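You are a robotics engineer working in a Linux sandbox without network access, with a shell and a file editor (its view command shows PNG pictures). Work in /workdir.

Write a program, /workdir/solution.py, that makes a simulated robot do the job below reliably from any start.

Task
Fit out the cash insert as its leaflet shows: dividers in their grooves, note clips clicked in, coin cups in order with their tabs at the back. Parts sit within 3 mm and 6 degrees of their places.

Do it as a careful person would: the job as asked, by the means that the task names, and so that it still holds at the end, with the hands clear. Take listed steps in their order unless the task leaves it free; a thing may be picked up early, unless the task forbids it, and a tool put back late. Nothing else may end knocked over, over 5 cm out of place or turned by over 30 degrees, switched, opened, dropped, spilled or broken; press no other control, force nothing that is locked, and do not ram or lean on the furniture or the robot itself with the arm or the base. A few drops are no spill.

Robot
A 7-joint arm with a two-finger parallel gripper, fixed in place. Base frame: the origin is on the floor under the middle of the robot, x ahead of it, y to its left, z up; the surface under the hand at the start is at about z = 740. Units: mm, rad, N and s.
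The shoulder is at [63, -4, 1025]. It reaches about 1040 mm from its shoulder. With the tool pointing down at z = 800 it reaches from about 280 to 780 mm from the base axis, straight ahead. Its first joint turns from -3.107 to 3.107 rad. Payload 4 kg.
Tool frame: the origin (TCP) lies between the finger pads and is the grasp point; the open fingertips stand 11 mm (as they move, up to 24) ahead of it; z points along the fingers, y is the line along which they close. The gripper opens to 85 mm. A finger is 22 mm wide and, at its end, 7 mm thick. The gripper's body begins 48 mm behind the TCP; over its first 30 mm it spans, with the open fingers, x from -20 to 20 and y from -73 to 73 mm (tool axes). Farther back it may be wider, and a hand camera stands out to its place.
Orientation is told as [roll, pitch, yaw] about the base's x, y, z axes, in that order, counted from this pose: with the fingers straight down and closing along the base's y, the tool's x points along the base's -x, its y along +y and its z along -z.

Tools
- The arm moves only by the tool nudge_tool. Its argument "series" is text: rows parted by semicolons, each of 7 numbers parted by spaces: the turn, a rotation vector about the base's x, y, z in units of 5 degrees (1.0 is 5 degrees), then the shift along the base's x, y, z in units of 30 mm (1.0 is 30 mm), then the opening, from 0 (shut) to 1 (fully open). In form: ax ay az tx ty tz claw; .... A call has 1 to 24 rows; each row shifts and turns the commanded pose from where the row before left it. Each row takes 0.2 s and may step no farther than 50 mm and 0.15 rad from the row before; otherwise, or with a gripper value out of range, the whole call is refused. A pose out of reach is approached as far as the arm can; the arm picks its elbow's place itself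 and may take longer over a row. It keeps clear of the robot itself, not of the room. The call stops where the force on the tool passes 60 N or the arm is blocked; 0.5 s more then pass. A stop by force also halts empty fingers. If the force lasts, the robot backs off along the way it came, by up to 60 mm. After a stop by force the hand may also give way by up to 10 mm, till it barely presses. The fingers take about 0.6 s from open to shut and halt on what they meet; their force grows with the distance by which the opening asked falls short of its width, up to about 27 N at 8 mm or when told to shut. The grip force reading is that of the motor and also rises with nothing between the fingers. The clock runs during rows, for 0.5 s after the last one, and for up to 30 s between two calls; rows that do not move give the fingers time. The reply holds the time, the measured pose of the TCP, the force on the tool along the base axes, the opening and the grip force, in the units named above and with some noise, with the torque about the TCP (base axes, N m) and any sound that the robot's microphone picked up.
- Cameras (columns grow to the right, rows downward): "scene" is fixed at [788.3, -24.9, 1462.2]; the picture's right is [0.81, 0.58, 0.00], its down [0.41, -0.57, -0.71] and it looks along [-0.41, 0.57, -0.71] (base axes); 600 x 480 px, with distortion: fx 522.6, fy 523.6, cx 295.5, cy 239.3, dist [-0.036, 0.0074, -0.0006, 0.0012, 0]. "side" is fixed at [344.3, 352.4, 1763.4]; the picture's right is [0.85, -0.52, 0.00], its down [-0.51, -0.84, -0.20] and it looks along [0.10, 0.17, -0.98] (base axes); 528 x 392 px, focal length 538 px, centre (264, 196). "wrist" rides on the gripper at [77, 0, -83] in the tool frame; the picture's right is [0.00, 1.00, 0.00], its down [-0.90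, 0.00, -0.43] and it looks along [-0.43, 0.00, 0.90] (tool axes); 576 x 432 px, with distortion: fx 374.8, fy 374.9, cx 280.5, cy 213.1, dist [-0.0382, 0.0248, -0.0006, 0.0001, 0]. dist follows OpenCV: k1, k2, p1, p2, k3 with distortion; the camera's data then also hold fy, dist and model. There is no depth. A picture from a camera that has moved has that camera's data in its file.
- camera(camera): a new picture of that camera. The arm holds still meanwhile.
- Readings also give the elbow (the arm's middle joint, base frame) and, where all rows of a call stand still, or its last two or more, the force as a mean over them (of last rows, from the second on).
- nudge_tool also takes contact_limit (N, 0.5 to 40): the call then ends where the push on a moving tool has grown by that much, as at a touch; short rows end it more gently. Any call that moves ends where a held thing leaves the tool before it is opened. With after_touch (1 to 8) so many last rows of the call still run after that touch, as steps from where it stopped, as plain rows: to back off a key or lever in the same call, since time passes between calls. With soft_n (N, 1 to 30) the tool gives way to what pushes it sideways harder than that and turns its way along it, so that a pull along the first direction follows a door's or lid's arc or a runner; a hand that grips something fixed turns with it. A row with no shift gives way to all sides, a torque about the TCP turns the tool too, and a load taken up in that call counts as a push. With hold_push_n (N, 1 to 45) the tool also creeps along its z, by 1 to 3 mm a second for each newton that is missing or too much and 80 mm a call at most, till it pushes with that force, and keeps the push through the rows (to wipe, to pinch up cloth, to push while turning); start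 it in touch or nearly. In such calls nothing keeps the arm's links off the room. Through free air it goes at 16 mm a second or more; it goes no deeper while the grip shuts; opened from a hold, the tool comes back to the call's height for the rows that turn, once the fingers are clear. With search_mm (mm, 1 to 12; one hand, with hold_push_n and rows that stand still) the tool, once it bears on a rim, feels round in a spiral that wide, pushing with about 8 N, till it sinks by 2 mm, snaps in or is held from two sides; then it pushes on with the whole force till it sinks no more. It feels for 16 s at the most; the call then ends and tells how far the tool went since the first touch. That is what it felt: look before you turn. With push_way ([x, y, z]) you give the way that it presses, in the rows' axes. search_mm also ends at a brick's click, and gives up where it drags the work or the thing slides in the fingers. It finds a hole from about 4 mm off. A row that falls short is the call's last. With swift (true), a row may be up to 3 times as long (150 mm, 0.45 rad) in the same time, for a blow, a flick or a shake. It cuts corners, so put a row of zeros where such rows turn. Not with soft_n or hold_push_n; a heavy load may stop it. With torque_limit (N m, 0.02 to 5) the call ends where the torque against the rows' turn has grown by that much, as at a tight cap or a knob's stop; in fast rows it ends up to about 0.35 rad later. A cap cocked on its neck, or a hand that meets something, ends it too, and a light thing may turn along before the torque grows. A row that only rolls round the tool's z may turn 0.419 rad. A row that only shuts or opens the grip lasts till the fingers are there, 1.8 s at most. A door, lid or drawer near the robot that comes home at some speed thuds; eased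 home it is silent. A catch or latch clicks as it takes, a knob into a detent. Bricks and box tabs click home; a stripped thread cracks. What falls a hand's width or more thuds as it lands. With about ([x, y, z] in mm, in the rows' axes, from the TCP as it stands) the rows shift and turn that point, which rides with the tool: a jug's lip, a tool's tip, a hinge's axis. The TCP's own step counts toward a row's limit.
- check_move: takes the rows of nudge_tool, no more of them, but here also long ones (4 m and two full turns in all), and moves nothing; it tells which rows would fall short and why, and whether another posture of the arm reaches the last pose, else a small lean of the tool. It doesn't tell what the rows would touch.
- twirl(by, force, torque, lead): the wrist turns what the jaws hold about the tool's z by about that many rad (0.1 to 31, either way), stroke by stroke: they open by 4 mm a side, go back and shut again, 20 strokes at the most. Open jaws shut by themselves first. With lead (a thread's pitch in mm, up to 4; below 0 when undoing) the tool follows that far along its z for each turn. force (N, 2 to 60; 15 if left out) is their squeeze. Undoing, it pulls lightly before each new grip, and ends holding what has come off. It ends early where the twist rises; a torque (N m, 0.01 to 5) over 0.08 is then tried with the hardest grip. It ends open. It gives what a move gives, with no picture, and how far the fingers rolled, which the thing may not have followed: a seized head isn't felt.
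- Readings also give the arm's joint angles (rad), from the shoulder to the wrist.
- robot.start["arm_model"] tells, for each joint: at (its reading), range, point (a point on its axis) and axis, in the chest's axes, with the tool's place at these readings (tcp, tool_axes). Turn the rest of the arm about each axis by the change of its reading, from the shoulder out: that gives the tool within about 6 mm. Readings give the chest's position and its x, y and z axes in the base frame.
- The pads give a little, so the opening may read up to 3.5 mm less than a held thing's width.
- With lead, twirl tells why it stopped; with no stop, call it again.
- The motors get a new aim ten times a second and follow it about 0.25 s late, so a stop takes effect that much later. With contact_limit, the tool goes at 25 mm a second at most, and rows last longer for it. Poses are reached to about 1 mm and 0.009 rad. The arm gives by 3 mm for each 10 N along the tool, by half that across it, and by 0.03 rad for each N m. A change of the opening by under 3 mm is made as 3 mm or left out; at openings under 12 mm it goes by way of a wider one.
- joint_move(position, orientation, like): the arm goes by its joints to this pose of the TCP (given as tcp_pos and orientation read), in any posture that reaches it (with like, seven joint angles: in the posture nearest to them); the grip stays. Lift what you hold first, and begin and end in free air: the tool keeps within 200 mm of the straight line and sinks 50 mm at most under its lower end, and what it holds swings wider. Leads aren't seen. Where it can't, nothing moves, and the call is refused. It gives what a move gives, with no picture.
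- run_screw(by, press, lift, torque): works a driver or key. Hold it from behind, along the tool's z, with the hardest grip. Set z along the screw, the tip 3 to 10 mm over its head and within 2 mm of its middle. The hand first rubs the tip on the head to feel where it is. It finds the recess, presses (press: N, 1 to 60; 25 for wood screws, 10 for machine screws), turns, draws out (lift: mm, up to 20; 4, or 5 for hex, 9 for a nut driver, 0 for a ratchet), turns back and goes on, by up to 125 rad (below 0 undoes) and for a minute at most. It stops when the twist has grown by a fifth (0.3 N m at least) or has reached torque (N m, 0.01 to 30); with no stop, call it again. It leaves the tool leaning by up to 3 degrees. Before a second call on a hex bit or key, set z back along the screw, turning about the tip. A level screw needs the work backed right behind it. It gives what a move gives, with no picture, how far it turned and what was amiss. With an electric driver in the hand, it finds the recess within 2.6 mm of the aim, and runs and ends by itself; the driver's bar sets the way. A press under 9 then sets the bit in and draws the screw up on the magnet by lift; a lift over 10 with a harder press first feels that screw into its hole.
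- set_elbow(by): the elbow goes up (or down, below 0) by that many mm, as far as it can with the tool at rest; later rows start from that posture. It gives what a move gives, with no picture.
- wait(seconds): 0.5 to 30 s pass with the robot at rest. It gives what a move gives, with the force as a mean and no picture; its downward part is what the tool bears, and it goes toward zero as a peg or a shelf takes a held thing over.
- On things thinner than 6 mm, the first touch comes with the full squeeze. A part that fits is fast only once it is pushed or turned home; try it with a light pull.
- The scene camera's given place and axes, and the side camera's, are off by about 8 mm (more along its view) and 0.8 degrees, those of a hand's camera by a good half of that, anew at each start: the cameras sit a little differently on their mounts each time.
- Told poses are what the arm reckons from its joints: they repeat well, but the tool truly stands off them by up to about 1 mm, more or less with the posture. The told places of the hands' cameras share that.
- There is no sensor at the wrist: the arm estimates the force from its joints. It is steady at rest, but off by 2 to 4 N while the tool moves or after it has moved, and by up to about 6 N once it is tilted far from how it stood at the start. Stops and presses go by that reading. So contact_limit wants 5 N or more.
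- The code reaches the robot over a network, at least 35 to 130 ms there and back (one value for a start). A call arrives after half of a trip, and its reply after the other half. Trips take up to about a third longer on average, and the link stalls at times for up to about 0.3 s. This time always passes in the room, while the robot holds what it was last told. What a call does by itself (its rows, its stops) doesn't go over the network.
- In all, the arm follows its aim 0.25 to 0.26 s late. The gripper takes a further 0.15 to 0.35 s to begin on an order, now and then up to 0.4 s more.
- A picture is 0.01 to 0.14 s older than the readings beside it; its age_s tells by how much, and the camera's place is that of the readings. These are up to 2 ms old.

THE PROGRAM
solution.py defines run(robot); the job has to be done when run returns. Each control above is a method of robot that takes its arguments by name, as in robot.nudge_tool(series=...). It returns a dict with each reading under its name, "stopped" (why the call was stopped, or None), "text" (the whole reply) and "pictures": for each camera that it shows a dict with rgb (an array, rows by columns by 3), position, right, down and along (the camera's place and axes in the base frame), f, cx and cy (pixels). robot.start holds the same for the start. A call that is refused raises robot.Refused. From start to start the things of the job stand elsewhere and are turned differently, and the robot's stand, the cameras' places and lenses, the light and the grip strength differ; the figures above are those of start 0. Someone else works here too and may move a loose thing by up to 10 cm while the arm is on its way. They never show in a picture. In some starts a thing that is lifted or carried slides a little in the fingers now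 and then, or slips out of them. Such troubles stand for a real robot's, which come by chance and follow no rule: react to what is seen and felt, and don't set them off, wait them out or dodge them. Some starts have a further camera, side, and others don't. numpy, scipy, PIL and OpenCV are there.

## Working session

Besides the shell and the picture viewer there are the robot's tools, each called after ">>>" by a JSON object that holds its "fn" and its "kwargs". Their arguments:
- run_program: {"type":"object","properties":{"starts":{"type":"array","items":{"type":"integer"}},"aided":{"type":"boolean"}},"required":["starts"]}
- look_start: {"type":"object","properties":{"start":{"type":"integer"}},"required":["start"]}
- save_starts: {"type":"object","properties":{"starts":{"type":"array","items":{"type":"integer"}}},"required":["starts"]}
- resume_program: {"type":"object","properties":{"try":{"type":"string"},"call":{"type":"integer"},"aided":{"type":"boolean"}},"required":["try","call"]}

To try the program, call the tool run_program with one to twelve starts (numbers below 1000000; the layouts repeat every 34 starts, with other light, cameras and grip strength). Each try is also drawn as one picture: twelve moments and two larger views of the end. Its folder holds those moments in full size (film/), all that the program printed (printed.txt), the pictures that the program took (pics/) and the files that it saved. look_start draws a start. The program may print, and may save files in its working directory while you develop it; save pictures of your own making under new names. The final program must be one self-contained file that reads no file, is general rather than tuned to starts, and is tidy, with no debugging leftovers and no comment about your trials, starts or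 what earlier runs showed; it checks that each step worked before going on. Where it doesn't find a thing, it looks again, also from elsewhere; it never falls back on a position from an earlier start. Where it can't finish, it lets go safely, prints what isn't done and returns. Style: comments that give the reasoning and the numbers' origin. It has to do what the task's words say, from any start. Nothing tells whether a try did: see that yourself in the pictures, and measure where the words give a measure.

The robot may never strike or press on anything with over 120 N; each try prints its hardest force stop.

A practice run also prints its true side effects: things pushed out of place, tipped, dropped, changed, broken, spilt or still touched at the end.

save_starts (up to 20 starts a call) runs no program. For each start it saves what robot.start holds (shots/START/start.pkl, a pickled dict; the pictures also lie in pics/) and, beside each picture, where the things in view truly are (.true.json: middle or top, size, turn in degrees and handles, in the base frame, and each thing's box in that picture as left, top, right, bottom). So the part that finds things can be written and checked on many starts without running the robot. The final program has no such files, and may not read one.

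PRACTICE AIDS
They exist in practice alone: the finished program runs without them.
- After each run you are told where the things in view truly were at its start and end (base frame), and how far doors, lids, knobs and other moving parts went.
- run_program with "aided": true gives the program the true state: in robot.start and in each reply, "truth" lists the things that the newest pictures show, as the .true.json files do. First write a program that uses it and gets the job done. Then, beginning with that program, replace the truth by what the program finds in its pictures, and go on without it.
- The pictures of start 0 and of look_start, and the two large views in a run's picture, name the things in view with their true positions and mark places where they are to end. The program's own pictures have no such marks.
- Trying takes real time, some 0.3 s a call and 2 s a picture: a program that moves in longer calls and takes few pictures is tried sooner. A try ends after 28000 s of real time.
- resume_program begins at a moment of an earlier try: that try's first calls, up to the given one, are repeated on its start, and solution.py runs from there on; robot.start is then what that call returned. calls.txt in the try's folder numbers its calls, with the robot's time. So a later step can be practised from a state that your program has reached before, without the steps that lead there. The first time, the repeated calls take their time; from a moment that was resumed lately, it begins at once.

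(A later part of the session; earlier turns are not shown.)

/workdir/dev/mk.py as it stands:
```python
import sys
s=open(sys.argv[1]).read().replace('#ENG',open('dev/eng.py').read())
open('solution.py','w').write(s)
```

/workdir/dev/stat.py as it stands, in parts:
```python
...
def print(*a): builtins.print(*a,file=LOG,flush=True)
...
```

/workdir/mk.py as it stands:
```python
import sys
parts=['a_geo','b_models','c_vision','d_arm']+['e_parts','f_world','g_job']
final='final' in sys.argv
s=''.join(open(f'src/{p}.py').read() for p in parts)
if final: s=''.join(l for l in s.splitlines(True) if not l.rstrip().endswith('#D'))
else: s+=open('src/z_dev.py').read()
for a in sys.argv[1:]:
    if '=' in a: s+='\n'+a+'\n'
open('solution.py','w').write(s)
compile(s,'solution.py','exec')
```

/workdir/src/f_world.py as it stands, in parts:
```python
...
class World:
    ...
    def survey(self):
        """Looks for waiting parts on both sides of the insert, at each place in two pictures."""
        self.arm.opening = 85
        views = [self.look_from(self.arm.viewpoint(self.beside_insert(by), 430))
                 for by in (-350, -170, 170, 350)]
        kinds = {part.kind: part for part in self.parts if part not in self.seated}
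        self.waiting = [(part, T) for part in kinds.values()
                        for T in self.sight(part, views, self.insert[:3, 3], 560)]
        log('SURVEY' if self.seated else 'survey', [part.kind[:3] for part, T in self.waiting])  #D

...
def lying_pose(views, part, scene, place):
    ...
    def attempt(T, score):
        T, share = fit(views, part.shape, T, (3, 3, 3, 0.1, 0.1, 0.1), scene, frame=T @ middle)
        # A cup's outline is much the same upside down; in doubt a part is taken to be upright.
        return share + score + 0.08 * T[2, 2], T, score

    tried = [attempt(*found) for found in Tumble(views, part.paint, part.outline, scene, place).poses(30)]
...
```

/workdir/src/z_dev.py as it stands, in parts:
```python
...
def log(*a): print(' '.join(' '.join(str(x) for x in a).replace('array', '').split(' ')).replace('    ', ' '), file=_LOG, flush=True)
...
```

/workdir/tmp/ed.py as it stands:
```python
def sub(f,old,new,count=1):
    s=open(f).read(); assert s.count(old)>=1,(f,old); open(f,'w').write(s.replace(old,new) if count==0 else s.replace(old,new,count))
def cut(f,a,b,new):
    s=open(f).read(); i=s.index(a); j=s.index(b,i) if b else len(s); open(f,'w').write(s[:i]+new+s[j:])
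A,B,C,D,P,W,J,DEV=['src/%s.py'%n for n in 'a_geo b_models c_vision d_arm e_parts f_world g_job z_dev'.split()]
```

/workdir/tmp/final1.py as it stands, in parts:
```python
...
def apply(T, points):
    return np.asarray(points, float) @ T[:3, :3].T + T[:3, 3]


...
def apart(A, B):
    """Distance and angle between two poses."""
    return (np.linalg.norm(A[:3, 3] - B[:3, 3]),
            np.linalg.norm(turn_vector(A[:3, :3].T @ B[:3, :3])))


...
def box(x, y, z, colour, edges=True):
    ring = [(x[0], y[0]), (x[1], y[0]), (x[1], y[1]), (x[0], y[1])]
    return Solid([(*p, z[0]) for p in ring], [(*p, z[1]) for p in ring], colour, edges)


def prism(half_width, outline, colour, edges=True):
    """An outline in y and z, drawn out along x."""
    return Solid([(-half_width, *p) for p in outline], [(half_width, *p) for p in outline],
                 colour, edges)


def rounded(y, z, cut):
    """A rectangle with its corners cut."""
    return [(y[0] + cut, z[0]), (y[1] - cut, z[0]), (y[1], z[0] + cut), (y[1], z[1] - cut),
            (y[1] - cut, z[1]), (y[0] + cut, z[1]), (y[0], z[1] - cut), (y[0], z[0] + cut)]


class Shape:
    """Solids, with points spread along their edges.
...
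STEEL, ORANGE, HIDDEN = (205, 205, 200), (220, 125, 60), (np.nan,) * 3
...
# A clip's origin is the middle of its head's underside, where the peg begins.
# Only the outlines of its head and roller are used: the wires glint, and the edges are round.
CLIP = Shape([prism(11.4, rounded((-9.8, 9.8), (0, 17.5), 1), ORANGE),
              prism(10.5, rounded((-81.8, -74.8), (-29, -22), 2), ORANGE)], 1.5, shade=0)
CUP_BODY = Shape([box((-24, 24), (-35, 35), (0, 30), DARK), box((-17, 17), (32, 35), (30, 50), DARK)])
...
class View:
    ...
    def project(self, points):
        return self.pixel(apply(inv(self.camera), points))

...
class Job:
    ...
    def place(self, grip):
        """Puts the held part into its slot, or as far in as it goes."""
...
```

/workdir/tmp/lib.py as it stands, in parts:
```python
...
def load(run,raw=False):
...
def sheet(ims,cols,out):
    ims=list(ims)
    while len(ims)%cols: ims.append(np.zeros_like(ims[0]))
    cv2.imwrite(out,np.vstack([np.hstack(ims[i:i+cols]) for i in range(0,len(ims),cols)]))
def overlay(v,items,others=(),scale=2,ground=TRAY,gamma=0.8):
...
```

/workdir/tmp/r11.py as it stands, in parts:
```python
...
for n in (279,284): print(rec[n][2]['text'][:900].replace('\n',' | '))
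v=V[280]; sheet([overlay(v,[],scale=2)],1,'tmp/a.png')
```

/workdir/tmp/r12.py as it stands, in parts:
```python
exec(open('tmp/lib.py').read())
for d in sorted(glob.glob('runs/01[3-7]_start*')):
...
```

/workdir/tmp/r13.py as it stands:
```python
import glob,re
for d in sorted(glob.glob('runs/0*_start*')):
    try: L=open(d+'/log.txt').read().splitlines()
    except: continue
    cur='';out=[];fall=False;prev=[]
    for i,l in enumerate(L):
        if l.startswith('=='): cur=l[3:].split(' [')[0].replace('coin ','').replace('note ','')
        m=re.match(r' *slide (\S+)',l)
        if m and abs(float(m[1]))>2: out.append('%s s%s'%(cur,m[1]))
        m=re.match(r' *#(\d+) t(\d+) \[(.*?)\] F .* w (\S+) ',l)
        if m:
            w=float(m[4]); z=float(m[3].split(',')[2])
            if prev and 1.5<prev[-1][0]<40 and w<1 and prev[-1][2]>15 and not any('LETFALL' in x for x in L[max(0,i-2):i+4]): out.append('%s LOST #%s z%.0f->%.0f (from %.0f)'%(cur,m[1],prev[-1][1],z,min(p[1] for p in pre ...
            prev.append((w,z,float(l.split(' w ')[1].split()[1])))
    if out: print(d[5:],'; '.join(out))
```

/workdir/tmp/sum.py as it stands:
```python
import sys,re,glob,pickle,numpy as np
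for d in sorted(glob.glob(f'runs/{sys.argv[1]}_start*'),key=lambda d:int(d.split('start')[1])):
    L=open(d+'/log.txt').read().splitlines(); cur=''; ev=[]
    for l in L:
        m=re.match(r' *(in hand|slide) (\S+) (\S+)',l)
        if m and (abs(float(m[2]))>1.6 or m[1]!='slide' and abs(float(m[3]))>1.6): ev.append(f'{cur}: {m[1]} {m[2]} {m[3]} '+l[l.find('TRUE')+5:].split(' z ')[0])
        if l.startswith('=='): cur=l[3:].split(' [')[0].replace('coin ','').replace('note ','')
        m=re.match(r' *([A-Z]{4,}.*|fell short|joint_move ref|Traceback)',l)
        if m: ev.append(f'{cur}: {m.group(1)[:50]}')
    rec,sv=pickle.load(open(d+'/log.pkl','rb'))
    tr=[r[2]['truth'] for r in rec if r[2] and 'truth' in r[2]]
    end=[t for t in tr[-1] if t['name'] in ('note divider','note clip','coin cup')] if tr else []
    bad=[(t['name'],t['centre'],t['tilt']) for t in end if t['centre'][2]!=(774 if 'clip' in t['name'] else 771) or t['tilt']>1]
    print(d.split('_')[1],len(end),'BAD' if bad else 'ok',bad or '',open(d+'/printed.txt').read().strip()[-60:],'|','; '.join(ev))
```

```bash
cd /workdir; awk '/== divider 1/{c++} c==1' runs/018_start8/log.txt | grep -v "sight\| pic" | head -14 | cut -c1-170; cat > tmp/pic.py <<'E'
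exec(open('tmp/lib.py').read())
V,sv,rec=load(sys.argv[1]); ims=[]
for n in map(int,sys.argv[2:]):
    n=min(V,key=lambda k:abs(k-n)); im=overlay(V[n],[],scale=1); cv2.putText(im,str(n),(5,20),0,0.7,(0,255,255),2); ims.append(im)
sheet(ims,min(len(ims),2 if len(ims)<=4 else 3),'tmp/a.png')
E
python3 tmp/pic.py 018_start8 16 26 67 78
```

```text
== divider 1
   #15 t52 [710.3, 205.6, 916.0] F [0.7, 0.0, 0.0] w 85.2 0.1   
   #17 t54 [676.0, 291.2, 917.2] F [-0.1, -1.3, 0.9] w 85.2 0.0   
  plan 0 home tilts [0.1 0.1]
   #19 t57 [675.1, 241.3, 821.9] F [-1.4, -0.8, 1.6] w 19.7 0.0   
  approach [675.7 240.7 743.8] [  0. 0.  -40.2] 0.73 [ 0.24 -0.34 -0.01] TRUE [-0.7 -0.2  0.2] tilt 0 z 769.0
   #21 t58 [676.0, 239.8, 811.3] F [-0.8, 0.0, -0.2] w 19.7 0.0   
   #22 t60 [675.3, 240.3, 778.0] F [0.5, -0.1, 2.5] w 19.7 0.1 {'contact_limit': 10}  
   #23 t61 [675.3, 240.3, 777.8] F [0.5, -0.2, 2.6] w 2.9 37.4   
   #25 t63 [675.4, 240.0, 871.8] F [0.1, 1.6, 1.4] w 2.9 37.6   
   #26 t65 [533.9, 325.0, 872.1] F [0.2, 0.8, -0.6] w 10.1 0.1   
   #27 t66 [534.0, 324.9, 871.9] F [0.2, 0.8, -0.7] w 10.1 0.0   
LETFALL carry 0.21
   #28 t68 [534.6, 325.3, 897.1] F [-1.4, -0.4, -0.1] w 10.1 0.0   
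```

View /workdir/tmp/a.png

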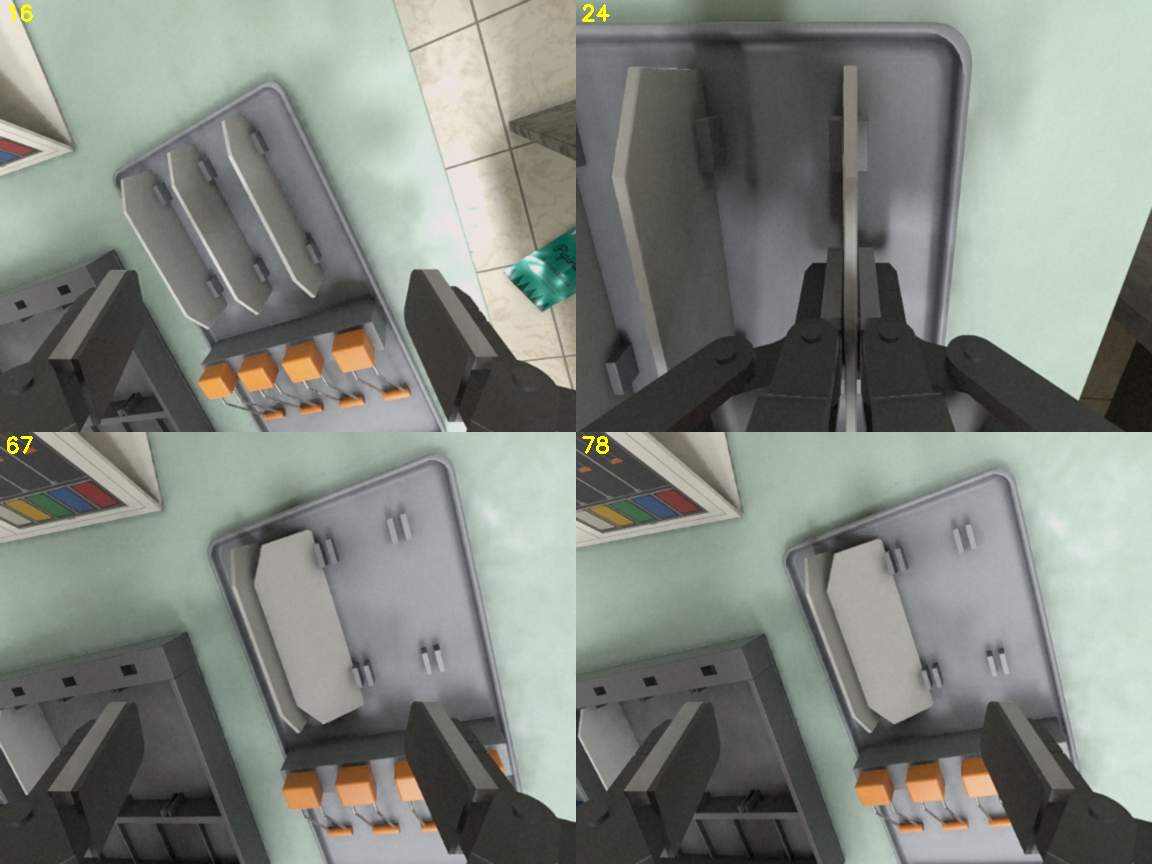

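```bash
cd /workdir; cat > tmp/crop.py <<'E'
exec(open('tmp/lib.py').read())
ims=[]
for a in sys.argv[2:]:
    run,n,x,y,z=a.split(','); V,sv,rec=load(run); ns=[k for k in sorted(V) if k<=int(n)][-3:]
    for k in ns:
        v=V[k]; u=v.project(np.array([float(x),float(y),float(z)])); h=int(sys.argv[1])
        im=cv2.getRectSubPix(overlay(v,[],scale=1),(2*h,2*h),(float(u[0]),float(u[1]))); ims.append(cv2.resize(im,(330,330),interpolation=cv2.INTER_CUBIC))
sheet(ims,3,'tmp/a.png')
E
python3 tmp/crop.py 95 018_start1,271,465,455,750 018_start3,288,385,595,756 018_start8,479,610,190,756
```

```text
(no output)
```

View /workdir/tmp/a.png

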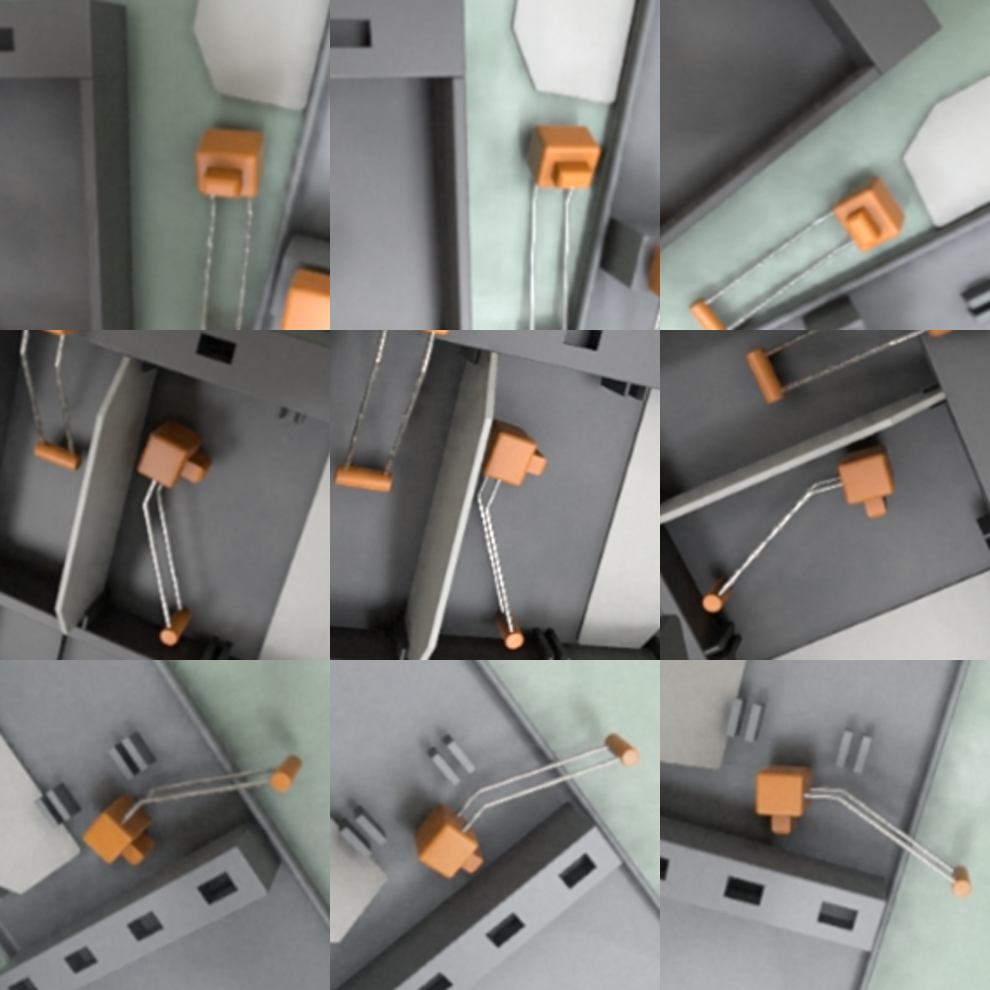

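```bash
cd /workdir; cp -r src src_v2; cat > tmp/e1.py <<'E'
exec(open('tmp/ed.py').read())
sub(B,"""# Only the outlines of its head and roller are used: the wires glint, and the edges are round.
CLIP = Shape([prism(11.4, rounded((-9.8, 9.8), (0, 17.5), 1), ORANGE),
""","""# Only the outlines of its head, peg and roller are used: the wires glint, and edges are round.
CLIP = Shape([prism(11.4, rounded((-9.8, 9.8), (0, 17.5), 1), ORANGE),
              box((-6.6, 6.6), (-3.6, 3.6), (-7.8, 0), ORANGE),
""")
sub(W,"""        log('SURVEY'""","""        # The nearest go first, so that none is carried over the others.
        self.waiting.sort(key=lambda item: apart(item[1], self.insert)[0])
        log('SURVEY'""")
sub(W,"""        # A cup's outline is much the same upside down; in doubt a part is taken to be upright.
        return share + score + 0.08 * T[2, 2], T, score
""","""        # Nothing lies in the bench or hovers over it. A cup's outline is much the same upside
        # down; in doubt it is taken to be upright.
        lowest = apply(T, part.shape.corners)[:, 2].min() - place[2]
        amiss = 0.05 * max(0, -2 - lowest, lowest - 58)
        return share + score - amiss + 0.08 * T[2, 2] * isinstance(part, Cup), T, score
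""")
E
python3 tmp/e1.py; python3 - <<'E'
import json
for n in ('side','scene'):
  for t in json.load(open(f'/workdir/shots/1/pics/000_{n}.true.json'))['things']:
    if 'tray' in t['name'] or 'leaflet' in t['name']: print({k:v for k,v in t.items() if k!='box'})
E
python3 mk.py
```

```text
{'name': 'narrow parts tray', 'centre': [536.0, 360.0, 759.0], 'size': [170.0, 320.0, 38.0], 'yaw': -47.0, 'tilt': 0, 'foot_top_z': [740.0, 778.0]}
{'name': 'narrow parts tray', 'centre': [536.0, 360.0, 759.0], 'size': [170.0, 320.0, 38.0], 'yaw': -47.0, 'tilt': 0, 'foot_top_z': [740.0, 778.0]}
```

>>> {"fn": "run_program", "kwargs": {"starts": [101,102,103,104,105,106,107,108,109,110,111,112], "aided": true}}

```text
start 101: the program ran to its end; ended at 502 s after 363 calls; force stops 0; side effects: none; picture: runs/019_start101/film.png
truly, at the start (base frame, mm): spare cash insert middle [289.0, 497.0, 760.0], turned -49.0 degrees; note divider middle [501.0, 379.0, 769.0], turned -50.0 degrees; note divider middle [532.0, 342.0, 769.0], turned -50.0 degrees; note divider middle [562.0, 305.0, 769.0], turned -50.0 degrees; coin cup middle [16.0, 635.0, 769.0], turned -43.0 degrees; coin cup middle [155.0, 784.0, 769.0], turned -43.0 degrees; coin cup middle [146.0, 657.0, 769.0], turned -43.0 degrees; coin cup middle [75.0, 580.0, 769.0], turned -43.0 degrees; coin cup middle [87.0, 711.0, 769.0], turned -43.0 degrees; note clip middle [381.0, 295.0, 770.0], turned -50.0 degrees; note clip middle [407.0, 264.0, 770.0], turned -50.0 degrees; note clip middle [432.0, 234.0, 770.0], turned -50.0 degrees; note clip middle [458.0, 203.0, 770.0], turned -50.0 degrees; narrow parts tray middle [470.0, 291.0, 759.0], turned -50.0 degrees
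truly, at the end (base frame, mm): spare cash insert middle [289.0, 497.0, 760.0], turned -49.0 degrees; note divider middle [269.0, 568.0, 771.0], turned -50.0 degrees; note divider middle [313.0, 517.0, 771.0], turned -49.0 degrees; note divider middle [356.0, 467.0, 771.0], turned -50.0 degrees; coin cup middle [158.0, 526.0, 771.0], turned -50.0 degrees; coin cup middle [192.0, 483.0, 771.0], turned -49.0 degrees; coin cup middle [228.0, 444.0, 771.0], turned -50.0 degrees; coin cup middle [262.0, 404.0, 771.0], turned -49.0 degrees; coin cup middle [297.0, 364.0, 771.0], turned -49.0 degrees; note clip middle [282.0, 623.0, 774.0], turned -50.0 degrees; note clip middle [326.0, 572.0, 774.0], turned -50.0 degrees; note clip middle [412.0, 472.0, 774.0], turned -50.0 degrees; note clip middle [369.0, 522.0, 774.0], turned -49.0 degrees; narrow parts tray middle [116.0, 684.0, 746.0], turned -43.0 degrees; cash insert leaflet middle [506.0, 765.0, 873.0], turned -37.0 degrees; narrow parts tray middle [470.0, 290.0, 759.0], turned -51.0 degrees
The insert is fitted out.

start 102: the program ran to its end; ended at 471 s after 345 calls; force stops 0; side effects: none; picture: runs/019_start102/film.png
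truly, at the start (base frame, mm): spare cash insert middle [408.0, 531.0, 760.0], turned -46.0 degrees; note divider middle [594.0, 435.0, 769.0], turned -40.0 degrees; note divider middle [630.0, 404.0, 769.0], turned -40.0 degrees; note divider middle [667.0, 373.0, 769.0], turned -40.0 degrees; coin cup middle [148.0, 680.0, 769.0], turned -45.0 degrees; coin cup middle [292.0, 825.0, 769.0], turned -45.0 degrees; coin cup middle [278.0, 698.0, 769.0], turned -45.0 degrees; coin cup middle [205.0, 624.0, 769.0], turned -45.0 degrees; coin cup middle [222.0, 754.0, 769.0], turned -45.0 degrees; note clip middle [491.0, 332.0, 770.0], turned -40.0 degrees; note clip middle [521.0, 306.0, 770.0], turned -40.0 degrees; note clip middle [552.0, 280.0, 770.0], turned -40.0 degrees; note clip middle [582.0, 254.0, 770.0], turned -40.0 degrees; narrow parts tray middle [579.0, 343.0, 759.0], turned -40.0 degrees
truly, at the end (base frame, mm): spare cash insert middle [408.0, 531.0, 760.0], turned -46.0 degrees; note divider middle [384.0, 600.0, 771.0], turned -46.0 degrees; note divider middle [430.0, 553.0, 771.0], turned -47.0 degrees; note divider middle [476.0, 504.0, 771.0], turned -46.0 degrees; coin cup middle [276.0, 552.0, 771.0], turned -46.0 degrees; coin cup middle [312.0, 514.0, 771.0], turned -47.0 degrees; coin cup middle [349.0, 476.0, 771.0], turned -47.0 degrees; coin cup middle [386.0, 436.0, 771.0], turned -46.0 degrees; coin cup middle [422.0, 399.0, 771.0], turned -47.0 degrees; note clip middle [395.0, 657.0, 774.0], turned -47.0 degrees; note clip middle [440.0, 609.0, 774.0], turned -47.0 degrees; note clip middle [486.0, 561.0, 774.0], turned -48.0 degrees; note clip middle [532.0, 512.0, 774.0], turned -47.0 degrees; narrow parts tray middle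 [250.0, 726.0, 746.0], turned -45.0 degrees; cash insert leaflet middle [693.0, 708.0, 873.0], turned -40.0 degrees; narrow parts tray middle [578.0, 343.0, 759.0], turned -40.0 degrees
truly, parts that move: minus key slides from 0 (shut) to 3 (open) mm: -0 at the start, -0 to -0 on the way, -0 at the end
The insert is fitted out.

start 103: the program ran to its end; ended at 519 s after 368 calls; force stops 0; side effects: none; picture: runs/019_start103/film.png
truly, at the start (base frame, mm): spare cash insert middle [305.0, 511.0, 760.0], turned -42.0 degrees; note divider middle [562.0, 449.0, 769.0], turned -47.0 degrees; note divider middle [595.0, 414.0, 769.0], turned -47.0 degrees; note divider middle [628.0, 379.0, 769.0], turned -47.0 degrees; coin cup middle [48.0, 679.0, 769.0], turned -40.0 degrees; coin cup middle [178.0, 836.0, 769.0], turned -40.0 degrees; coin cup middle [176.0, 708.0, 769.0], turned -40.0 degrees; coin cup middle [110.0, 628.0, 769.0], turned -40.0 degrees; coin cup middle [115.0, 759.0, 769.0], turned -40.0 degrees; note clip middle [448.0, 359.0, 770.0], turned -47.0 degrees; note clip middle [475.0, 330.0, 770.0], turned -47.0 degrees; note clip middle [502.0, 301.0, 770.0], turned -47.0 degrees; note clip middle [529.0, 271.0, 770.0], turned -47.0 degrees; minus key middle [557.0, -220.0, 927.0], slid to -0.0 (shut 0.0, open 3.0); void key middle [545.0, -232.0, 927.0], slid to -0.0 (shut 0.0, open 3.0); escape key middle [570.0, -233.0, 931.0], slid to -0.0 (shut 0.0, open 3.0)
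truly, at the end (base frame, mm): spare cash insert middle [305.0, 510.0, 760.0], turned -42.0 degrees; note divider middle [277.0, 578.0, 771.0], turned -42.0 degrees; note divider middle [327.0, 534.0, 771.0], turned -42.0 degrees; note divider middle [376.0, 489.0, 771.0], turned -42.0 degrees; coin cup middle [172.0, 522.0, 771.0], turned -42.0 degrees; coin cup middle [211.0, 486.0, 771.0], turned -43.0 degrees; coin cup middle [252.0, 449.0, 771.0], turned -42.0 degrees; coin cup middle [290.0, 414.0, 771.0], turned -41.0 degrees; coin cup middle [329.0, 379.0, 771.0], turned -42.0 degrees; note clip middle [282.0, 634.0, 774.0], turned -43.0 degrees; note clip middle [332.0, 590.0, 774.0], turned -42.0 degrees; note clip middle [381.0, 545.0, 774.0], turned -42.0 degrees; note clip middle [431.0, 500.0, 774.0], turned -42.0 degrees; narrow parts tray middle [145.0, 734.0, 746.0], turned -40.0 degrees; cash insert leaflet middle [589.0, 746.0, 873.0], turned -40.0 degrees; narrow parts tray middle [538.0, 358.0, 759.0], turned -47.0 degrees
truly, parts that move: minus key slides from 0 (shut) to 3 (open) mm: -0 at the start, -0 to -0 on the way, -0 at the end; void key slides from 0 (shut) to 3 (open) mm: -0 at the start, -0 to -0 on the way, -0 at the end; escape key slides from 0 (shut) to 3 (open) mm: -0 at the start, -0 to -0 on the way, -0 at the end
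The insert is fitted out.

start 104: the program ran to its end; ended at 488 s after 350 calls; force stops 0; side effects: none; picture: runs/019_start104/film.png
truly, at the start (base frame, mm): spare cash insert middle [402.0, 460.0, 760.0], turned -44.0 degrees; note divider middle [604.0, 363.0, 769.0], turned -41.0 degrees; note divider middle [640.0, 332.0, 769.0], turned -41.0 degrees; note divider middle [676.0, 300.0, 769.0], turned -41.0 degrees; coin cup middle [115.0, 586.0, 769.0], turned -45.0 degrees; coin cup middle [258.0, 732.0, 769.0], turned -45.0 degrees; coin cup middle [245.0, 604.0, 769.0], turned -45.0 degrees; coin cup middle [172.0, 530.0, 769.0], turned -45.0 degrees; coin cup middle [188.0, 661.0, 769.0], turned -45.0 degrees; note clip middle [498.0, 262.0, 770.0], turned -42.0 degrees; note clip middle [528.0, 236.0, 770.0], turned -41.0 degrees; note clip middle [558.0, 209.0, 770.0], turned -41.0 degrees; note clip middle [588.0, 183.0, 770.0], turned -41.0 degrees
truly, at the end (base frame, mm): spare cash insert middle [401.0, 459.0, 760.0], turned -44.0 degrees; note divider middle [376.0, 528.0, 771.0], turned -44.0 degrees; note divider middle [423.0, 481.0, 771.0], turned -44.0 degrees; note divider middle [471.0, 435.0, 771.0], turned -44.0 degrees; coin cup middle [268.0, 474.0, 771.0], turned -45.0 degrees; coin cup middle [306.0, 437.0, 771.0], turned -45.0 degrees; coin cup middle [344.0, 401.0, 771.0], turned -45.0 degrees; coin cup middle [383.0, 363.0, 771.0], turned -44.0 degrees; coin cup middle [421.0, 326.0, 771.0], turned -45.0 degrees; note clip middle [383.0, 583.0, 774.0], turned -44.0 degrees; note clip middle [431.0, 537.0, 774.0], turned -44.0 degrees; note clip middle [478.0, 491.0, 774.0], turned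 -44.0 degrees; note clip middle [526.0, 444.0, 774.0], turned -43.0 degrees; narrow parts tray middle [217.0, 633.0, 746.0], turned -45.0 degrees; cash insert leaflet middle [549.0, 746.0, 873.0], turned -33.0 degrees; narrow parts tray middle [587.0, 271.0, 759.0], turned -42.0 degrees
truly, parts that move: minus key slides from 0 (shut) to 3 (open) mm: -0 at the start, -0 to -0 on the way, -0 at the end
The insert is fitted out.

start 105: the program ran to its end; ended at 477 s after 347 calls; force stops 0; side effects: none; picture: runs/019_start105/film.png
truly, at the start (base frame, mm): spare cash insert middle [390.0, 538.0, 760.0], turned -46.0 degrees; note divider middle [554.0, 402.0, 769.0], turned -37.0 degrees; note divider middle [593.0, 374.0, 769.0], turned -37.0 degrees; note divider middle [631.0, 345.0, 769.0], turned -37.0 degrees; coin cup middle [78.0, 677.0, 769.0], turned -45.0 degrees; coin cup middle [223.0, 821.0, 769.0], turned -45.0 degrees; coin cup middle [208.0, 693.0, 769.0], turned -45.0 degrees; coin cup middle [135.0, 620.0, 769.0], turned -45.0 degrees; coin cup middle [152.0, 750.0, 769.0], turned -45.0 degrees; note clip middle [457.0, 293.0, 770.0], turned -37.0 degrees; note clip middle [489.0, 269.0, 770.0], turned -37.0 degrees; note clip middle [521.0, 245.0, 770.0], turned -37.0 degrees; note clip middle [553.0, 221.0, 770.0], turned -37.0 degrees; narrow parts tray middle [545.0, 310.0, 759.0], turned -37.0 degrees
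truly, at the end (base frame, mm): spare cash insert middle [389.0, 538.0, 760.0], turned -46.0 degrees; note divider middle [365.0, 608.0, 771.0], turned -46.0 degrees; note divider middle [411.0, 559.0, 771.0], turned -46.0 degrees; note divider middle [458.0, 512.0, 771.0], turned -46.0 degrees; coin cup middle [258.0, 556.0, 771.0], turned -45.0 degrees; coin cup middle [295.0, 519.0, 771.0], turned -46.0 degrees; coin cup middle [332.0, 481.0, 771.0], turned -45.0 degrees; coin cup middle [369.0, 442.0, 771.0], turned -44.0 degrees; coin cup middle [406.0, 406.0, 771.0], turned -46.0 degrees; note clip middle [374.0, 663.0, 774.0], turned -46.0 degrees; note clip middle [421.0, 615.0, 774.0], turned -46.0 degrees; note clip middle [467.0, 568.0, 774.0], turned -47.0 degrees; note clip middle [514.0, 520.0, 774.0], turned -46.0 degrees; cash insert leaflet middle [574.0, 726.0, 873.0], turned -44.0 degrees; narrow parts tray middle [180.0, 722.0, 746.0], turned -45.0 degrees; narrow parts tray middle [544.0, 310.0, 759.0], turned -37.0 degrees
The insert is fitted out.

start 106: the program ran to its end; ended at 455 s after 346 calls; force stops 0; side effects: none; picture: runs/019_start106/film.png
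truly, at the start (base frame, mm): spare cash insert middle [415.0, 404.0, 760.0], turned -46.0 degrees; note divider middle [629.0, 333.0, 769.0], turned -39.0 degrees; note divider middle [667.0, 303.0, 769.0], turned -39.0 degrees; note divider middle [704.0, 273.0, 769.0], turned -39.0 degrees; coin cup middle [134.0, 562.0, 769.0], turned -49.0 degrees; coin cup middle [287.0, 696.0, 769.0], turned -49.0 degrees; coin cup middle [265.0, 570.0, 769.0], turned -49.0 degrees; coin cup middle [186.0, 502.0, 769.0], turned -49.0 degrees; coin cup middle [212.0, 631.0, 769.0], turned -49.0 degrees; note clip middle [529.0, 227.0, 770.0], turned -39.0 degrees; note clip middle [560.0, 202.0, 770.0], turned -39.0 degrees; note clip middle [591.0, 177.0, 770.0], turned -39.0 degrees; note clip middle [622.0, 152.0, 770.0], turned -39.0 degrees; drawer lock key middle [449.0, -275.0, 828.0], turned to 0.0 degrees (shut 0.0, open 90.0); coin middle [537.0, -300.0, 821.0], turned 81.0 degrees; coin middle [556.0, -318.0, 821.0], turned -57.0 degrees
truly, at the end (base frame, mm): spare cash insert middle [415.0, 404.0, 760.0], turned -46.0 degrees; note divider middle [391.0, 473.0, 771.0], turned -46.0 degrees; note divider middle [437.0, 425.0, 771.0], turned -46.0 degrees; note divider middle [484.0, 377.0, 771.0], turned -46.0 degrees; coin cup middle [283.0, 424.0, 771.0], turned -47.0 degrees; coin cup middle [319.0, 386.0, 771.0], turned -47.0 degrees; coin cup middle [356.0, 348.0, 771.0], turned -47.0 degrees; coin cup middle [394.0, 309.0, 771.0], turned -46.0 degrees; coin cup middle [430.0, 271.0, 771.0], turned -47.0 degrees; note clip middle [401.0, 529.0, 774.0], turned -46.0 degrees; note clip middle [448.0, 481.0, 774.0], turned -46.0 degrees; note clip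 middle [493.0, 433.0, 774.0], turned -47.0 degrees; note clip middle [539.0, 385.0, 774.0], turned -47.0 degrees; narrow parts tray middle [238.0, 600.0, 746.0], turned -49.0 degrees; cash insert leaflet middle [688.0, 635.0, 873.0], turned -46.0 degrees; narrow parts tray middle [620.0, 239.0, 759.0], turned -39.0 degrees
truly, parts that move: drawer lock key turns from 0 (shut) to 90 (open) degrees: 0 at the start, 0 to 0 on the way, 0 at the end; minus key slides from 0 (shut) to 3 (open) mm: -0 at the start, -0 to -0 on the way, -0 at the end; void key slides from 0 (shut) to 3 (open) mm: -0 at the start, -0 to -0 on the way, -0 at the end
The insert is fitted out.

start 107: the program ran to its end; ended at 455 s after 345 calls; force stops 0; side effects: none; picture: runs/019_start107/film.png
truly, at the start (base frame, mm): spare cash insert middle [372.0, 517.0, 760.0], turned -49.0 degrees; note divider middle [623.0, 427.0, 769.0], turned -49.0 degrees; note divider middle [654.0, 391.0, 769.0], turned -49.0 degrees; note divider middle [686.0, 354.0, 769.0], turned -49.0 degrees; coin cup middle [74.0, 672.0, 769.0], turned -43.0 degrees; coin cup middle [214.0, 820.0, 769.0], turned -43.0 degrees; coin cup middle [203.0, 693.0, 769.0], turned -43.0 degrees; coin cup middle [132.0, 617.0, 769.0], turned -43.0 degrees; coin cup middle [145.0, 748.0, 769.0], turned -43.0 degrees; note clip middle [505.0, 341.0, 770.0], turned -49.0 degrees; note clip middle [531.0, 311.0, 770.0], turned -49.0 degrees; note clip middle [557.0, 281.0, 770.0], turned -49.0 degrees; note clip middle [583.0, 250.0, 770.0], turned -49.0 degrees; narrow parts tray middle [594.0, 338.0, 759.0], turned -49.0 degrees; coin middle [458.0, -219.0, 823.0], turned -117.0 degrees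; coin middle [520.0, -212.0, 821.0], turned -57.0 degrees
truly, at the end (base frame, mm): spare cash insert middle [371.0, 517.0, 760.0], turned -49.0 degrees; note divider middle [352.0, 588.0, 771.0], turned -49.0 degrees; note divider middle [394.0, 537.0, 771.0], turned -49.0 degrees; note divider middle [439.0, 487.0, 771.0], turned -49.0 degrees; coin cup middle [241.0, 544.0, 771.0], turned -49.0 degrees; coin cup middle [275.0, 504.0, 771.0], turned -49.0 degrees; coin cup middle [310.0, 464.0, 771.0], turned -49.0 degrees; coin cup middle [345.0, 424.0, 771.0], turned -49.0 degrees; coin cup middle [378.0, 383.0, 771.0], turned -50.0 degrees; note clip middle [364.0, 643.0, 774.0], turned -50.0 degrees; note clip middle [408.0, 592.0, 774.0], turned -49.0 degrees; note clip middle [452.0, 541.0, 774.0], turned -49.0 degrees; note clip middle [495.0, 491.0, 774.0], turned -49.0 degrees; narrow parts tray middle [174.0, 720.0, 746.0], turned -43.0 degrees; cash insert leaflet middle [631.0, 779.0, 873.0], turned -45.0 degrees; narrow parts tray middle [594.0, 339.0, 759.0], turned -49.0 degrees
truly, parts that move: minus key slides from 0 (shut) to 3 (open) mm: -0 at the start, -0 to -0 on the way, -0 at the end; void key slides from 0 (shut) to 3 (open) mm: -0 at the start, -0 to -0 on the way, -0 at the end
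The insert is fitted out.

start 108: the program ran to its end; ended at 489 s after 347 calls; force stops 0; side effects: none; picture: runs/019_start108/film.png
truly, at the start (base frame, mm): spare cash insert middle [393.0, 473.0, 760.0], turned -43.0 degrees; note divider middle [585.0, 351.0, 769.0], turned -40.0 degrees; note divider middle [622.0, 320.0, 769.0], turned -40.0 degrees; note divider middle [659.0, 289.0, 769.0], turned -40.0 degrees; coin cup middle [89.0, 600.0, 769.0], turned -49.0 degrees; coin cup middle [243.0, 734.0, 769.0], turned -49.0 degrees; coin cup middle [220.0, 608.0, 769.0], turned -49.0 degrees; coin cup middle [141.0, 540.0, 769.0], turned -49.0 degrees; coin cup middle [167.0, 668.0, 769.0], turned -49.0 degrees; note clip middle [483.0, 247.0, 770.0], turned -40.0 degrees; note clip middle [513.0, 221.0, 770.0], turned -40.0 degrees; note clip middle [544.0, 195.0, 770.0], turned -40.0 degrees; note clip middle [575.0, 170.0, 770.0], turned -40.0 degrees; narrow parts tray middle [571.0, 259.0, 759.0], turned -40.0 degrees
truly, at the end (base frame, mm): spare cash insert middle [392.0, 472.0, 760.0], turned -43.0 degrees; note divider middle [366.0, 541.0, 771.0], turned -43.0 degrees; note divider middle [414.0, 495.0, 771.0], turned -43.0 degrees; note divider middle [462.0, 450.0, 771.0], turned -43.0 degrees; coin cup middle [259.0, 486.0, 771.0], turned -43.0 degrees; coin cup middle [299.0, 449.0, 771.0], turned -43.0 degrees; coin cup middle [338.0, 413.0, 771.0], turned -43.0 degrees; coin cup middle [376.0, 376.0, 771.0], turned -42.0 degrees; coin cup middle [415.0, 340.0, 771.0], turned -44.0 degrees; note clip middle [372.0, 597.0, 774.0], turned -43.0 degrees; note clip middle [421.0, 551.0, 774.0],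 turned -43.0 degrees; note clip middle [469.0, 506.0, 774.0], turned -43.0 degrees; note clip middle [518.0, 460.0, 774.0], turned -43.0 degrees; narrow parts tray middle [193.0, 638.0, 746.0], turned -49.0 degrees; cash insert leaflet middle [664.0, 681.0, 873.0], turned -49.0 degrees; narrow parts tray middle [572.0, 258.0, 759.0], turned -40.0 degrees
truly, parts that move: drawer lock key turns from 0 (shut) to 90 (open) degrees: 0 at the start, 0 to 0 on the way, 0 at the end; minus key slides from 0 (shut) to 3 (open) mm: -0 at the start, -0 to -0 on the way, -0 at the end
The insert is fitted out.

start 109: the program ran to its end; ended at 485 s after 359 calls; force stops 0; side effects: none; picture: runs/019_start109/film.png
truly, at the start (base frame, mm): spare cash insert middle [272.0, 491.0, 760.0], turned -50.0 degrees; note divider middle [488.0, 377.0, 769.0], turned -40.0 degrees; note divider middle [524.0, 346.0, 769.0], turned -40.0 degrees; note divider middle [561.0, 315.0, 769.0], turned -40.0 degrees; coin cup middle [-19.0, 622.0, 769.0], turned -45.0 degrees; coin cup middle [126.0, 765.0, 769.0], turned -45.0 degrees; coin cup middle [111.0, 638.0, 769.0], turned -45.0 degrees; coin cup middle [37.0, 565.0, 769.0], turned -45.0 degrees; coin cup middle [55.0, 695.0, 769.0], turned -45.0 degrees; note clip middle [385.0, 274.0, 770.0], turned -40.0 degrees; note clip middle [415.0, 248.0, 770.0], turned -40.0 degrees; note clip middle [446.0, 222.0, 770.0], turned -40.0 degrees; note clip middle [476.0, 196.0, 770.0], turned -40.0 degrees; narrow parts tray middle [473.0, 285.0, 759.0], turned -40.0 degrees; cash insert leaflet middle [543.0, 640.0, 873.0], turned -48.0 degrees
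truly, at the end (base frame, mm): spare cash insert middle [271.0, 491.0, 760.0], turned -50.0 degrees; note divider middle [253.0, 562.0, 771.0], turned -50.0 degrees; note divider middle [296.0, 511.0, 771.0], turned -50.0 degrees; note divider middle [338.0, 460.0, 771.0], turned -50.0 degrees; coin cup middle [141.0, 519.0, 771.0], turned -50.0 degrees; coin cup middle [176.0, 478.0, 771.0], turned -50.0 degrees; coin cup middle [209.0, 439.0, 771.0], turned -51.0 degrees; coin cup middle [244.0, 398.0, 771.0], turned -50.0 degrees; coin cup middle [278.0, 358.0, 771.0], turned -51.0 degrees; note clip middle [266.0, 616.0, 774.0], turned -50.0 degrees; note clip middle [309.0, 566.0, 774.0], turned -50.0 degrees; note clip middle [352.0, 515.0, 774.0], turned -49.0 degrees; note clip middle [395.0, 464.0, 774.0], turned -49.0 degrees; narrow parts tray middle [83.0, 666.0, 746.0], turned -45.0 degrees; cash insert leaflet middle [543.0, 640.0, 873.0], turned -48.0 degrees
The insert is fitted out.

start 110: the program ran to its end; ended at 474 s after 345 calls; force stops 0; side effects: none; picture: runs/019_start110/film.png
truly, at the start (base frame, mm): spare cash insert middle [364.0, 375.0, 760.0], turned -43.0 degrees; note divider middle [602.0, 303.0, 769.0], turned -40.0 degrees; note divider middle [639.0, 272.0, 769.0], turned -40.0 degrees; note divider middle [676.0, 241.0, 769.0], turned -40.0 degrees; coin cup middle [89.0, 543.0, 769.0], turned -47.0 degrees; coin cup middle [237.0, 683.0, 769.0], turned -47.0 degrees; coin cup middle [219.0, 556.0, 769.0], turned -47.0 degrees; coin cup middle [144.0, 485.0, 769.0], turned -47.0 degrees; coin cup middle [164.0, 614.0, 769.0], turned -47.0 degrees; note clip middle [499.0, 199.0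, 770.0], turned -40.0 degrees; note clip middle [530.0, 173.0, 770.0], turned -40.0 degrees; note clip middle [561.0, 147.0, 770.0], turned -40.0 degrees; note clip middle [591.0, 122.0, 770.0], turned -40.0 degrees; narrow parts tray middle [192.0, 585.0, 746.0], turned -47.0 degrees
truly, at the end (base frame, mm): spare cash insert middle [364.0, 375.0, 760.0], turned -43.0 degrees; note divider middle [338.0, 444.0, 771.0], turned -43.0 degrees; note divider middle [386.0, 398.0, 771.0], turned -43.0 degrees; note divider middle [434.0, 352.0, 771.0], turned -43.0 degrees; coin cup middle [231.0, 390.0, 771.0], turned -43.0 degrees; coin cup middle [270.0, 353.0, 771.0], turned -44.0 degrees; coin cup middle [309.0, 316.0, 771.0], turned -43.0 degrees; coin cup middle [347.0, 279.0, 771.0], turned -43.0 degrees; coin cup middle [386.0, 243.0, 771.0], turned -44.0 degrees; note clip middle [344.0, 499.0, 774.0], turned -44.0 degrees; note clip middle [393.0, 454.0, 774.0], turned -44.0 degrees; note clip middle [441.0, 408.0, 774.0], turned -43.0 degrees; note clip middle [490.0, 362.0, 774.0], turned -42.0 degrees; narrow parts tray middle [192.0, 585.0, 746.0], turned -47.0 degrees; cash insert leaflet middle [570.0, 654.0, 873.0], turned -51.0 degrees; narrow parts tray middle [587.0, 211.0, 759.0], turned -40.0 degrees
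The insert is fitted out.

start 111: the program ran to its end; ended at 581 s after 407 calls; force stops 0; side effects: none; picture: runs/019_start111/film.png
truly, at the start (base frame, mm): spare cash insert middle [381.0, 451.0, 760.0], turned -39.0 degrees; note divider middle [544.0, 315.0, 769.0], turned -41.0 degrees; note divider middle [580.0, 283.0, 769.0], turned -41.0 degrees; note divider middle [617.0, 252.0, 769.0], turned -41.0 degrees; coin cup middle [93.0, 598.0, 769.0], turned -45.0 degrees; coin cup middle [238.0, 743.0, 769.0], turned -45.0 degrees; coin cup middle [223.0, 615.0, 769.0], turned -45.0 degrees; coin cup middle [150.0, 542.0, 769.0], turned -45.0 degrees; coin cup middle [167.0, 672.0, 769.0], turned -45.0 degrees; note clip middle [440.0, 212.0, 770.0], turned -41.0 degrees; note clip middle [470.0, 186.0, 770.0], turned -41.0 degrees; note clip middle [501.0, 160.0, 770.0], turned -41.0 degrees; note clip middle [531.0, 134.0, 770.0], turned -41.0 degrees; narrow parts tray middle [195.0, 644.0, 746.0], turned -45.0 degrees
truly, at the end (base frame, mm): spare cash insert middle [380.0, 449.0, 760.0], turned -39.0 degrees; note divider middle [348.0, 515.0, 771.0], turned -39.0 degrees; note divider middle [400.0, 473.0, 771.0], turned -39.0 degrees; note divider middle [451.0, 431.0, 771.0], turned -39.0 degrees; coin cup middle [247.0, 454.0, 771.0], turned -39.0 degrees; coin cup middle [288.0, 419.0, 771.0], turned -39.0 degrees; coin cup middle [329.0, 387.0, 771.0], turned -39.0 degrees; coin cup middle [371.0, 353.0, 771.0], turned -39.0 degrees; coin cup middle [411.0, 320.0, 771.0], turned -40.0 degrees; note clip middle [352.0, 572.0, 774.0], turned -39.0 degrees; note clip middle [403.0, 530.0, 774.0],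 turned -39.0 degrees; note clip middle [455.0, 488.0, 774.0], turned -39.0 degrees; note clip middle [506.0, 446.0, 774.0], turned -39.0 degrees; narrow parts tray middle [195.0, 644.0, 746.0], turned -45.0 degrees; cash insert leaflet middle [629.0, 612.0, 873.0], turned -47.0 degrees; narrow parts tray middle [527.0, 223.0, 759.0], turned -41.0 degrees
truly, parts that move: drawer lock key turns from 0 (shut) to 90 (open) degrees: 0 at the start, 0 to 0 on the way, 0 at the end; minus key slides from 0 (shut) to 3 (open) mm: -0 at the start, -0 to -0 on the way, -0 at the end
The insert is fitted out.

start 112: the program ran to its end; ended at 494 s after 354 calls; force stops 0; side effects: none; picture: runs/019_start112/film.png
truly, at the start (base frame, mm): spare cash insert middle [376.0, 447.0, 760.0], turned -47.0 degrees; note divider middle [642.0, 376.0, 769.0], turned -48.0 degrees; note divider middle [674.0, 340.0, 769.0], turned -48.0 degrees; note divider middle [706.0, 304.0, 769.0], turned -48.0 degrees; coin cup middle [93.0, 613.0, 769.0], turned -42.0 degrees; coin cup middle [230.0, 764.0, 769.0], turned -42.0 degrees; coin cup middle [223.0, 636.0, 769.0], turned -42.0 degrees; coin cup middle [153.0, 559.0, 769.0], turned -42.0 degrees; coin cup middle [163.0, 690.0, 769.0], turned -42.0 degrees; note clip middle [526.0, 288.0, 770.0], turned -48.0 degrees; note clip middle [552.0, 258.0, 770.0], turned -48.0 degrees; note clip middle [579.0, 228.0, 770.0], turned -48.0 degrees; note clip middle [606.0, 198.0, 770.0], turned -48.0 degrees
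truly, at the end (base frame, mm): spare cash insert middle [376.0, 446.0, 760.0], turned -48.0 degrees; note divider middle [354.0, 516.0, 771.0], turned -48.0 degrees; note divider middle [400.0, 467.0, 771.0], turned -48.0 degrees; note divider middle [444.0, 418.0, 771.0], turned -48.0 degrees; coin cup middle [244.0, 470.0, 771.0], turned -48.0 degrees; coin cup middle [281.0, 430.0, 771.0], turned -48.0 degrees; coin cup middle [316.0, 391.0, 771.0], turned -48.0 degrees; coin cup middle [352.0, 352.0, 771.0], turned -47.0 degrees; coin cup middle [388.0, 312.0, 771.0], turned -48.0 degrees; note clip middle [366.0, 572.0, 774.0], turned -48.0 degrees; note clip middle [410.0, 522.0, 774.0], turned -48.0 degrees; note clip middle [455.0, 473.0, 774.0], turned -48.0 degrees; note clip middle [500.0, 424.0, 774.0], turned -47.0 degrees; narrow parts tray middle [193.0, 663.0, 746.0], turned -42.0 degrees; cash insert leaflet middle [662.0, 669.0, 873.0], turned -43.0 degrees; narrow parts tray middle [615.0, 287.0, 759.0], turned -48.0 degrees
The insert is fitted out.
```

```bash
cd /workdir; python3 tmp/sum.py 019 | sed 's/The insert is fitted out. //; s/ \[[^]]*\] tilt [0-9]*//g' | cut -c1-420; python3 tmp/r13.py | grep ^019
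```

```text
start101 12 ok  | clip 1: PRESS; clip 3: MISSED; clip 3: AGAIN note clip 3; clip 3: TRACE 1.25 0.52 [485.4 225.4 779. ] [  3.8   0.3 -
start102 12 ok  | 
start103 12 ok  | clip 3: in hand 1.5 3.5; clip 3: in hand 2.0 3.0; yellow cup: in hand -1.5 2.0; yellow cup: BLOCKED [ 0.4  2.1 26.6] [2.6 0.1 0.1]; yellow cup: in hand 0.0 3.0; yellow cup: BLOCKED [-0.6  0.9 25.5] [1.4 0.2 0. ]; yellow cup: in hand -1.5 3.0; yellow cup: in hand -2.5 4.0; yellow cup: BLOCKED [-0.7  1.1 24.2] [0.9 0.2 0.2]; yellow cup: in hand -1.0 2.5; yellow cup: in hand 0.0 2.5; yellow cup: BLOCKE
start104 12 ok  | green cup: BLOCKED [-0.8  1.  21.3] [ 0.2  0.  -0.1]
start105 12 ok  | divider 3: slide 25.5 TRUE
start106 12 ok  | 
start107 12 ok  | 
start108 12 ok  | 
start109 12 ok  | divider 3: slide 5.4 TRUE; clip 2: in hand 1.5 3.0; clip 2: in hand 2.0 3.0; white cup: in hand 0.0 2.0; white cup: in hand -0.5 2.0; white cup: in hand 0.0 2.0; yellow cup: MISSED; yellow cup: AGAIN yellow coin cup; yellow cup: TRACE 1.13 0.47 [173.4 739.6 743.5]; red cup: in hand 0.0 3.5; red cup: in hand -0.5 3.5; red cup: BLOCKED [ 0.2  1.1 26.2] [ 0.1 -0.1  0. ]; red cup: in hand 0.0 4.0; red c
start110 12 ok  | 
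start111 12 BAD [('note clip', [506.0, 446.0, 774.0], 3)] | clip 4: AGAIN note clip 4; clip 4: TRACE 1.14 0.5 [529.5 475.2 780.5] [  0.4   0.2 -3; clip 4: AGAIN note clip 4; clip 4: TRACE 1.15 0.5 [529.1 473.6 782.2] [  2.9   0.4 -3; clip 4: AGAIN note clip 4; clip 4: TRACE 1.21 0.53 [529.3 473.9 782.7]; yellow cup: in hand -0.5 2.5; blue cup: in hand 0.0 4.0; blue cup: in hand -0.5 4.0
start112 12 ok  | divider 1: slide 2.5 TRUE; clip 2: in hand 1.5 3.5; clip 2: in hand 0.5 3.5; white cup: MISSED; white cup: AGAIN white coin cup; white cup: TRACE 1.14 0.4 [123.6 614.3 743.8]; yellow cup: in hand -0.5 3.5; yellow cup: in hand 0.0 3.0
019_start105 divider 3 s25.5
019_start109 divider 3 s5.4
019_start112 divider 1 s2.5
```

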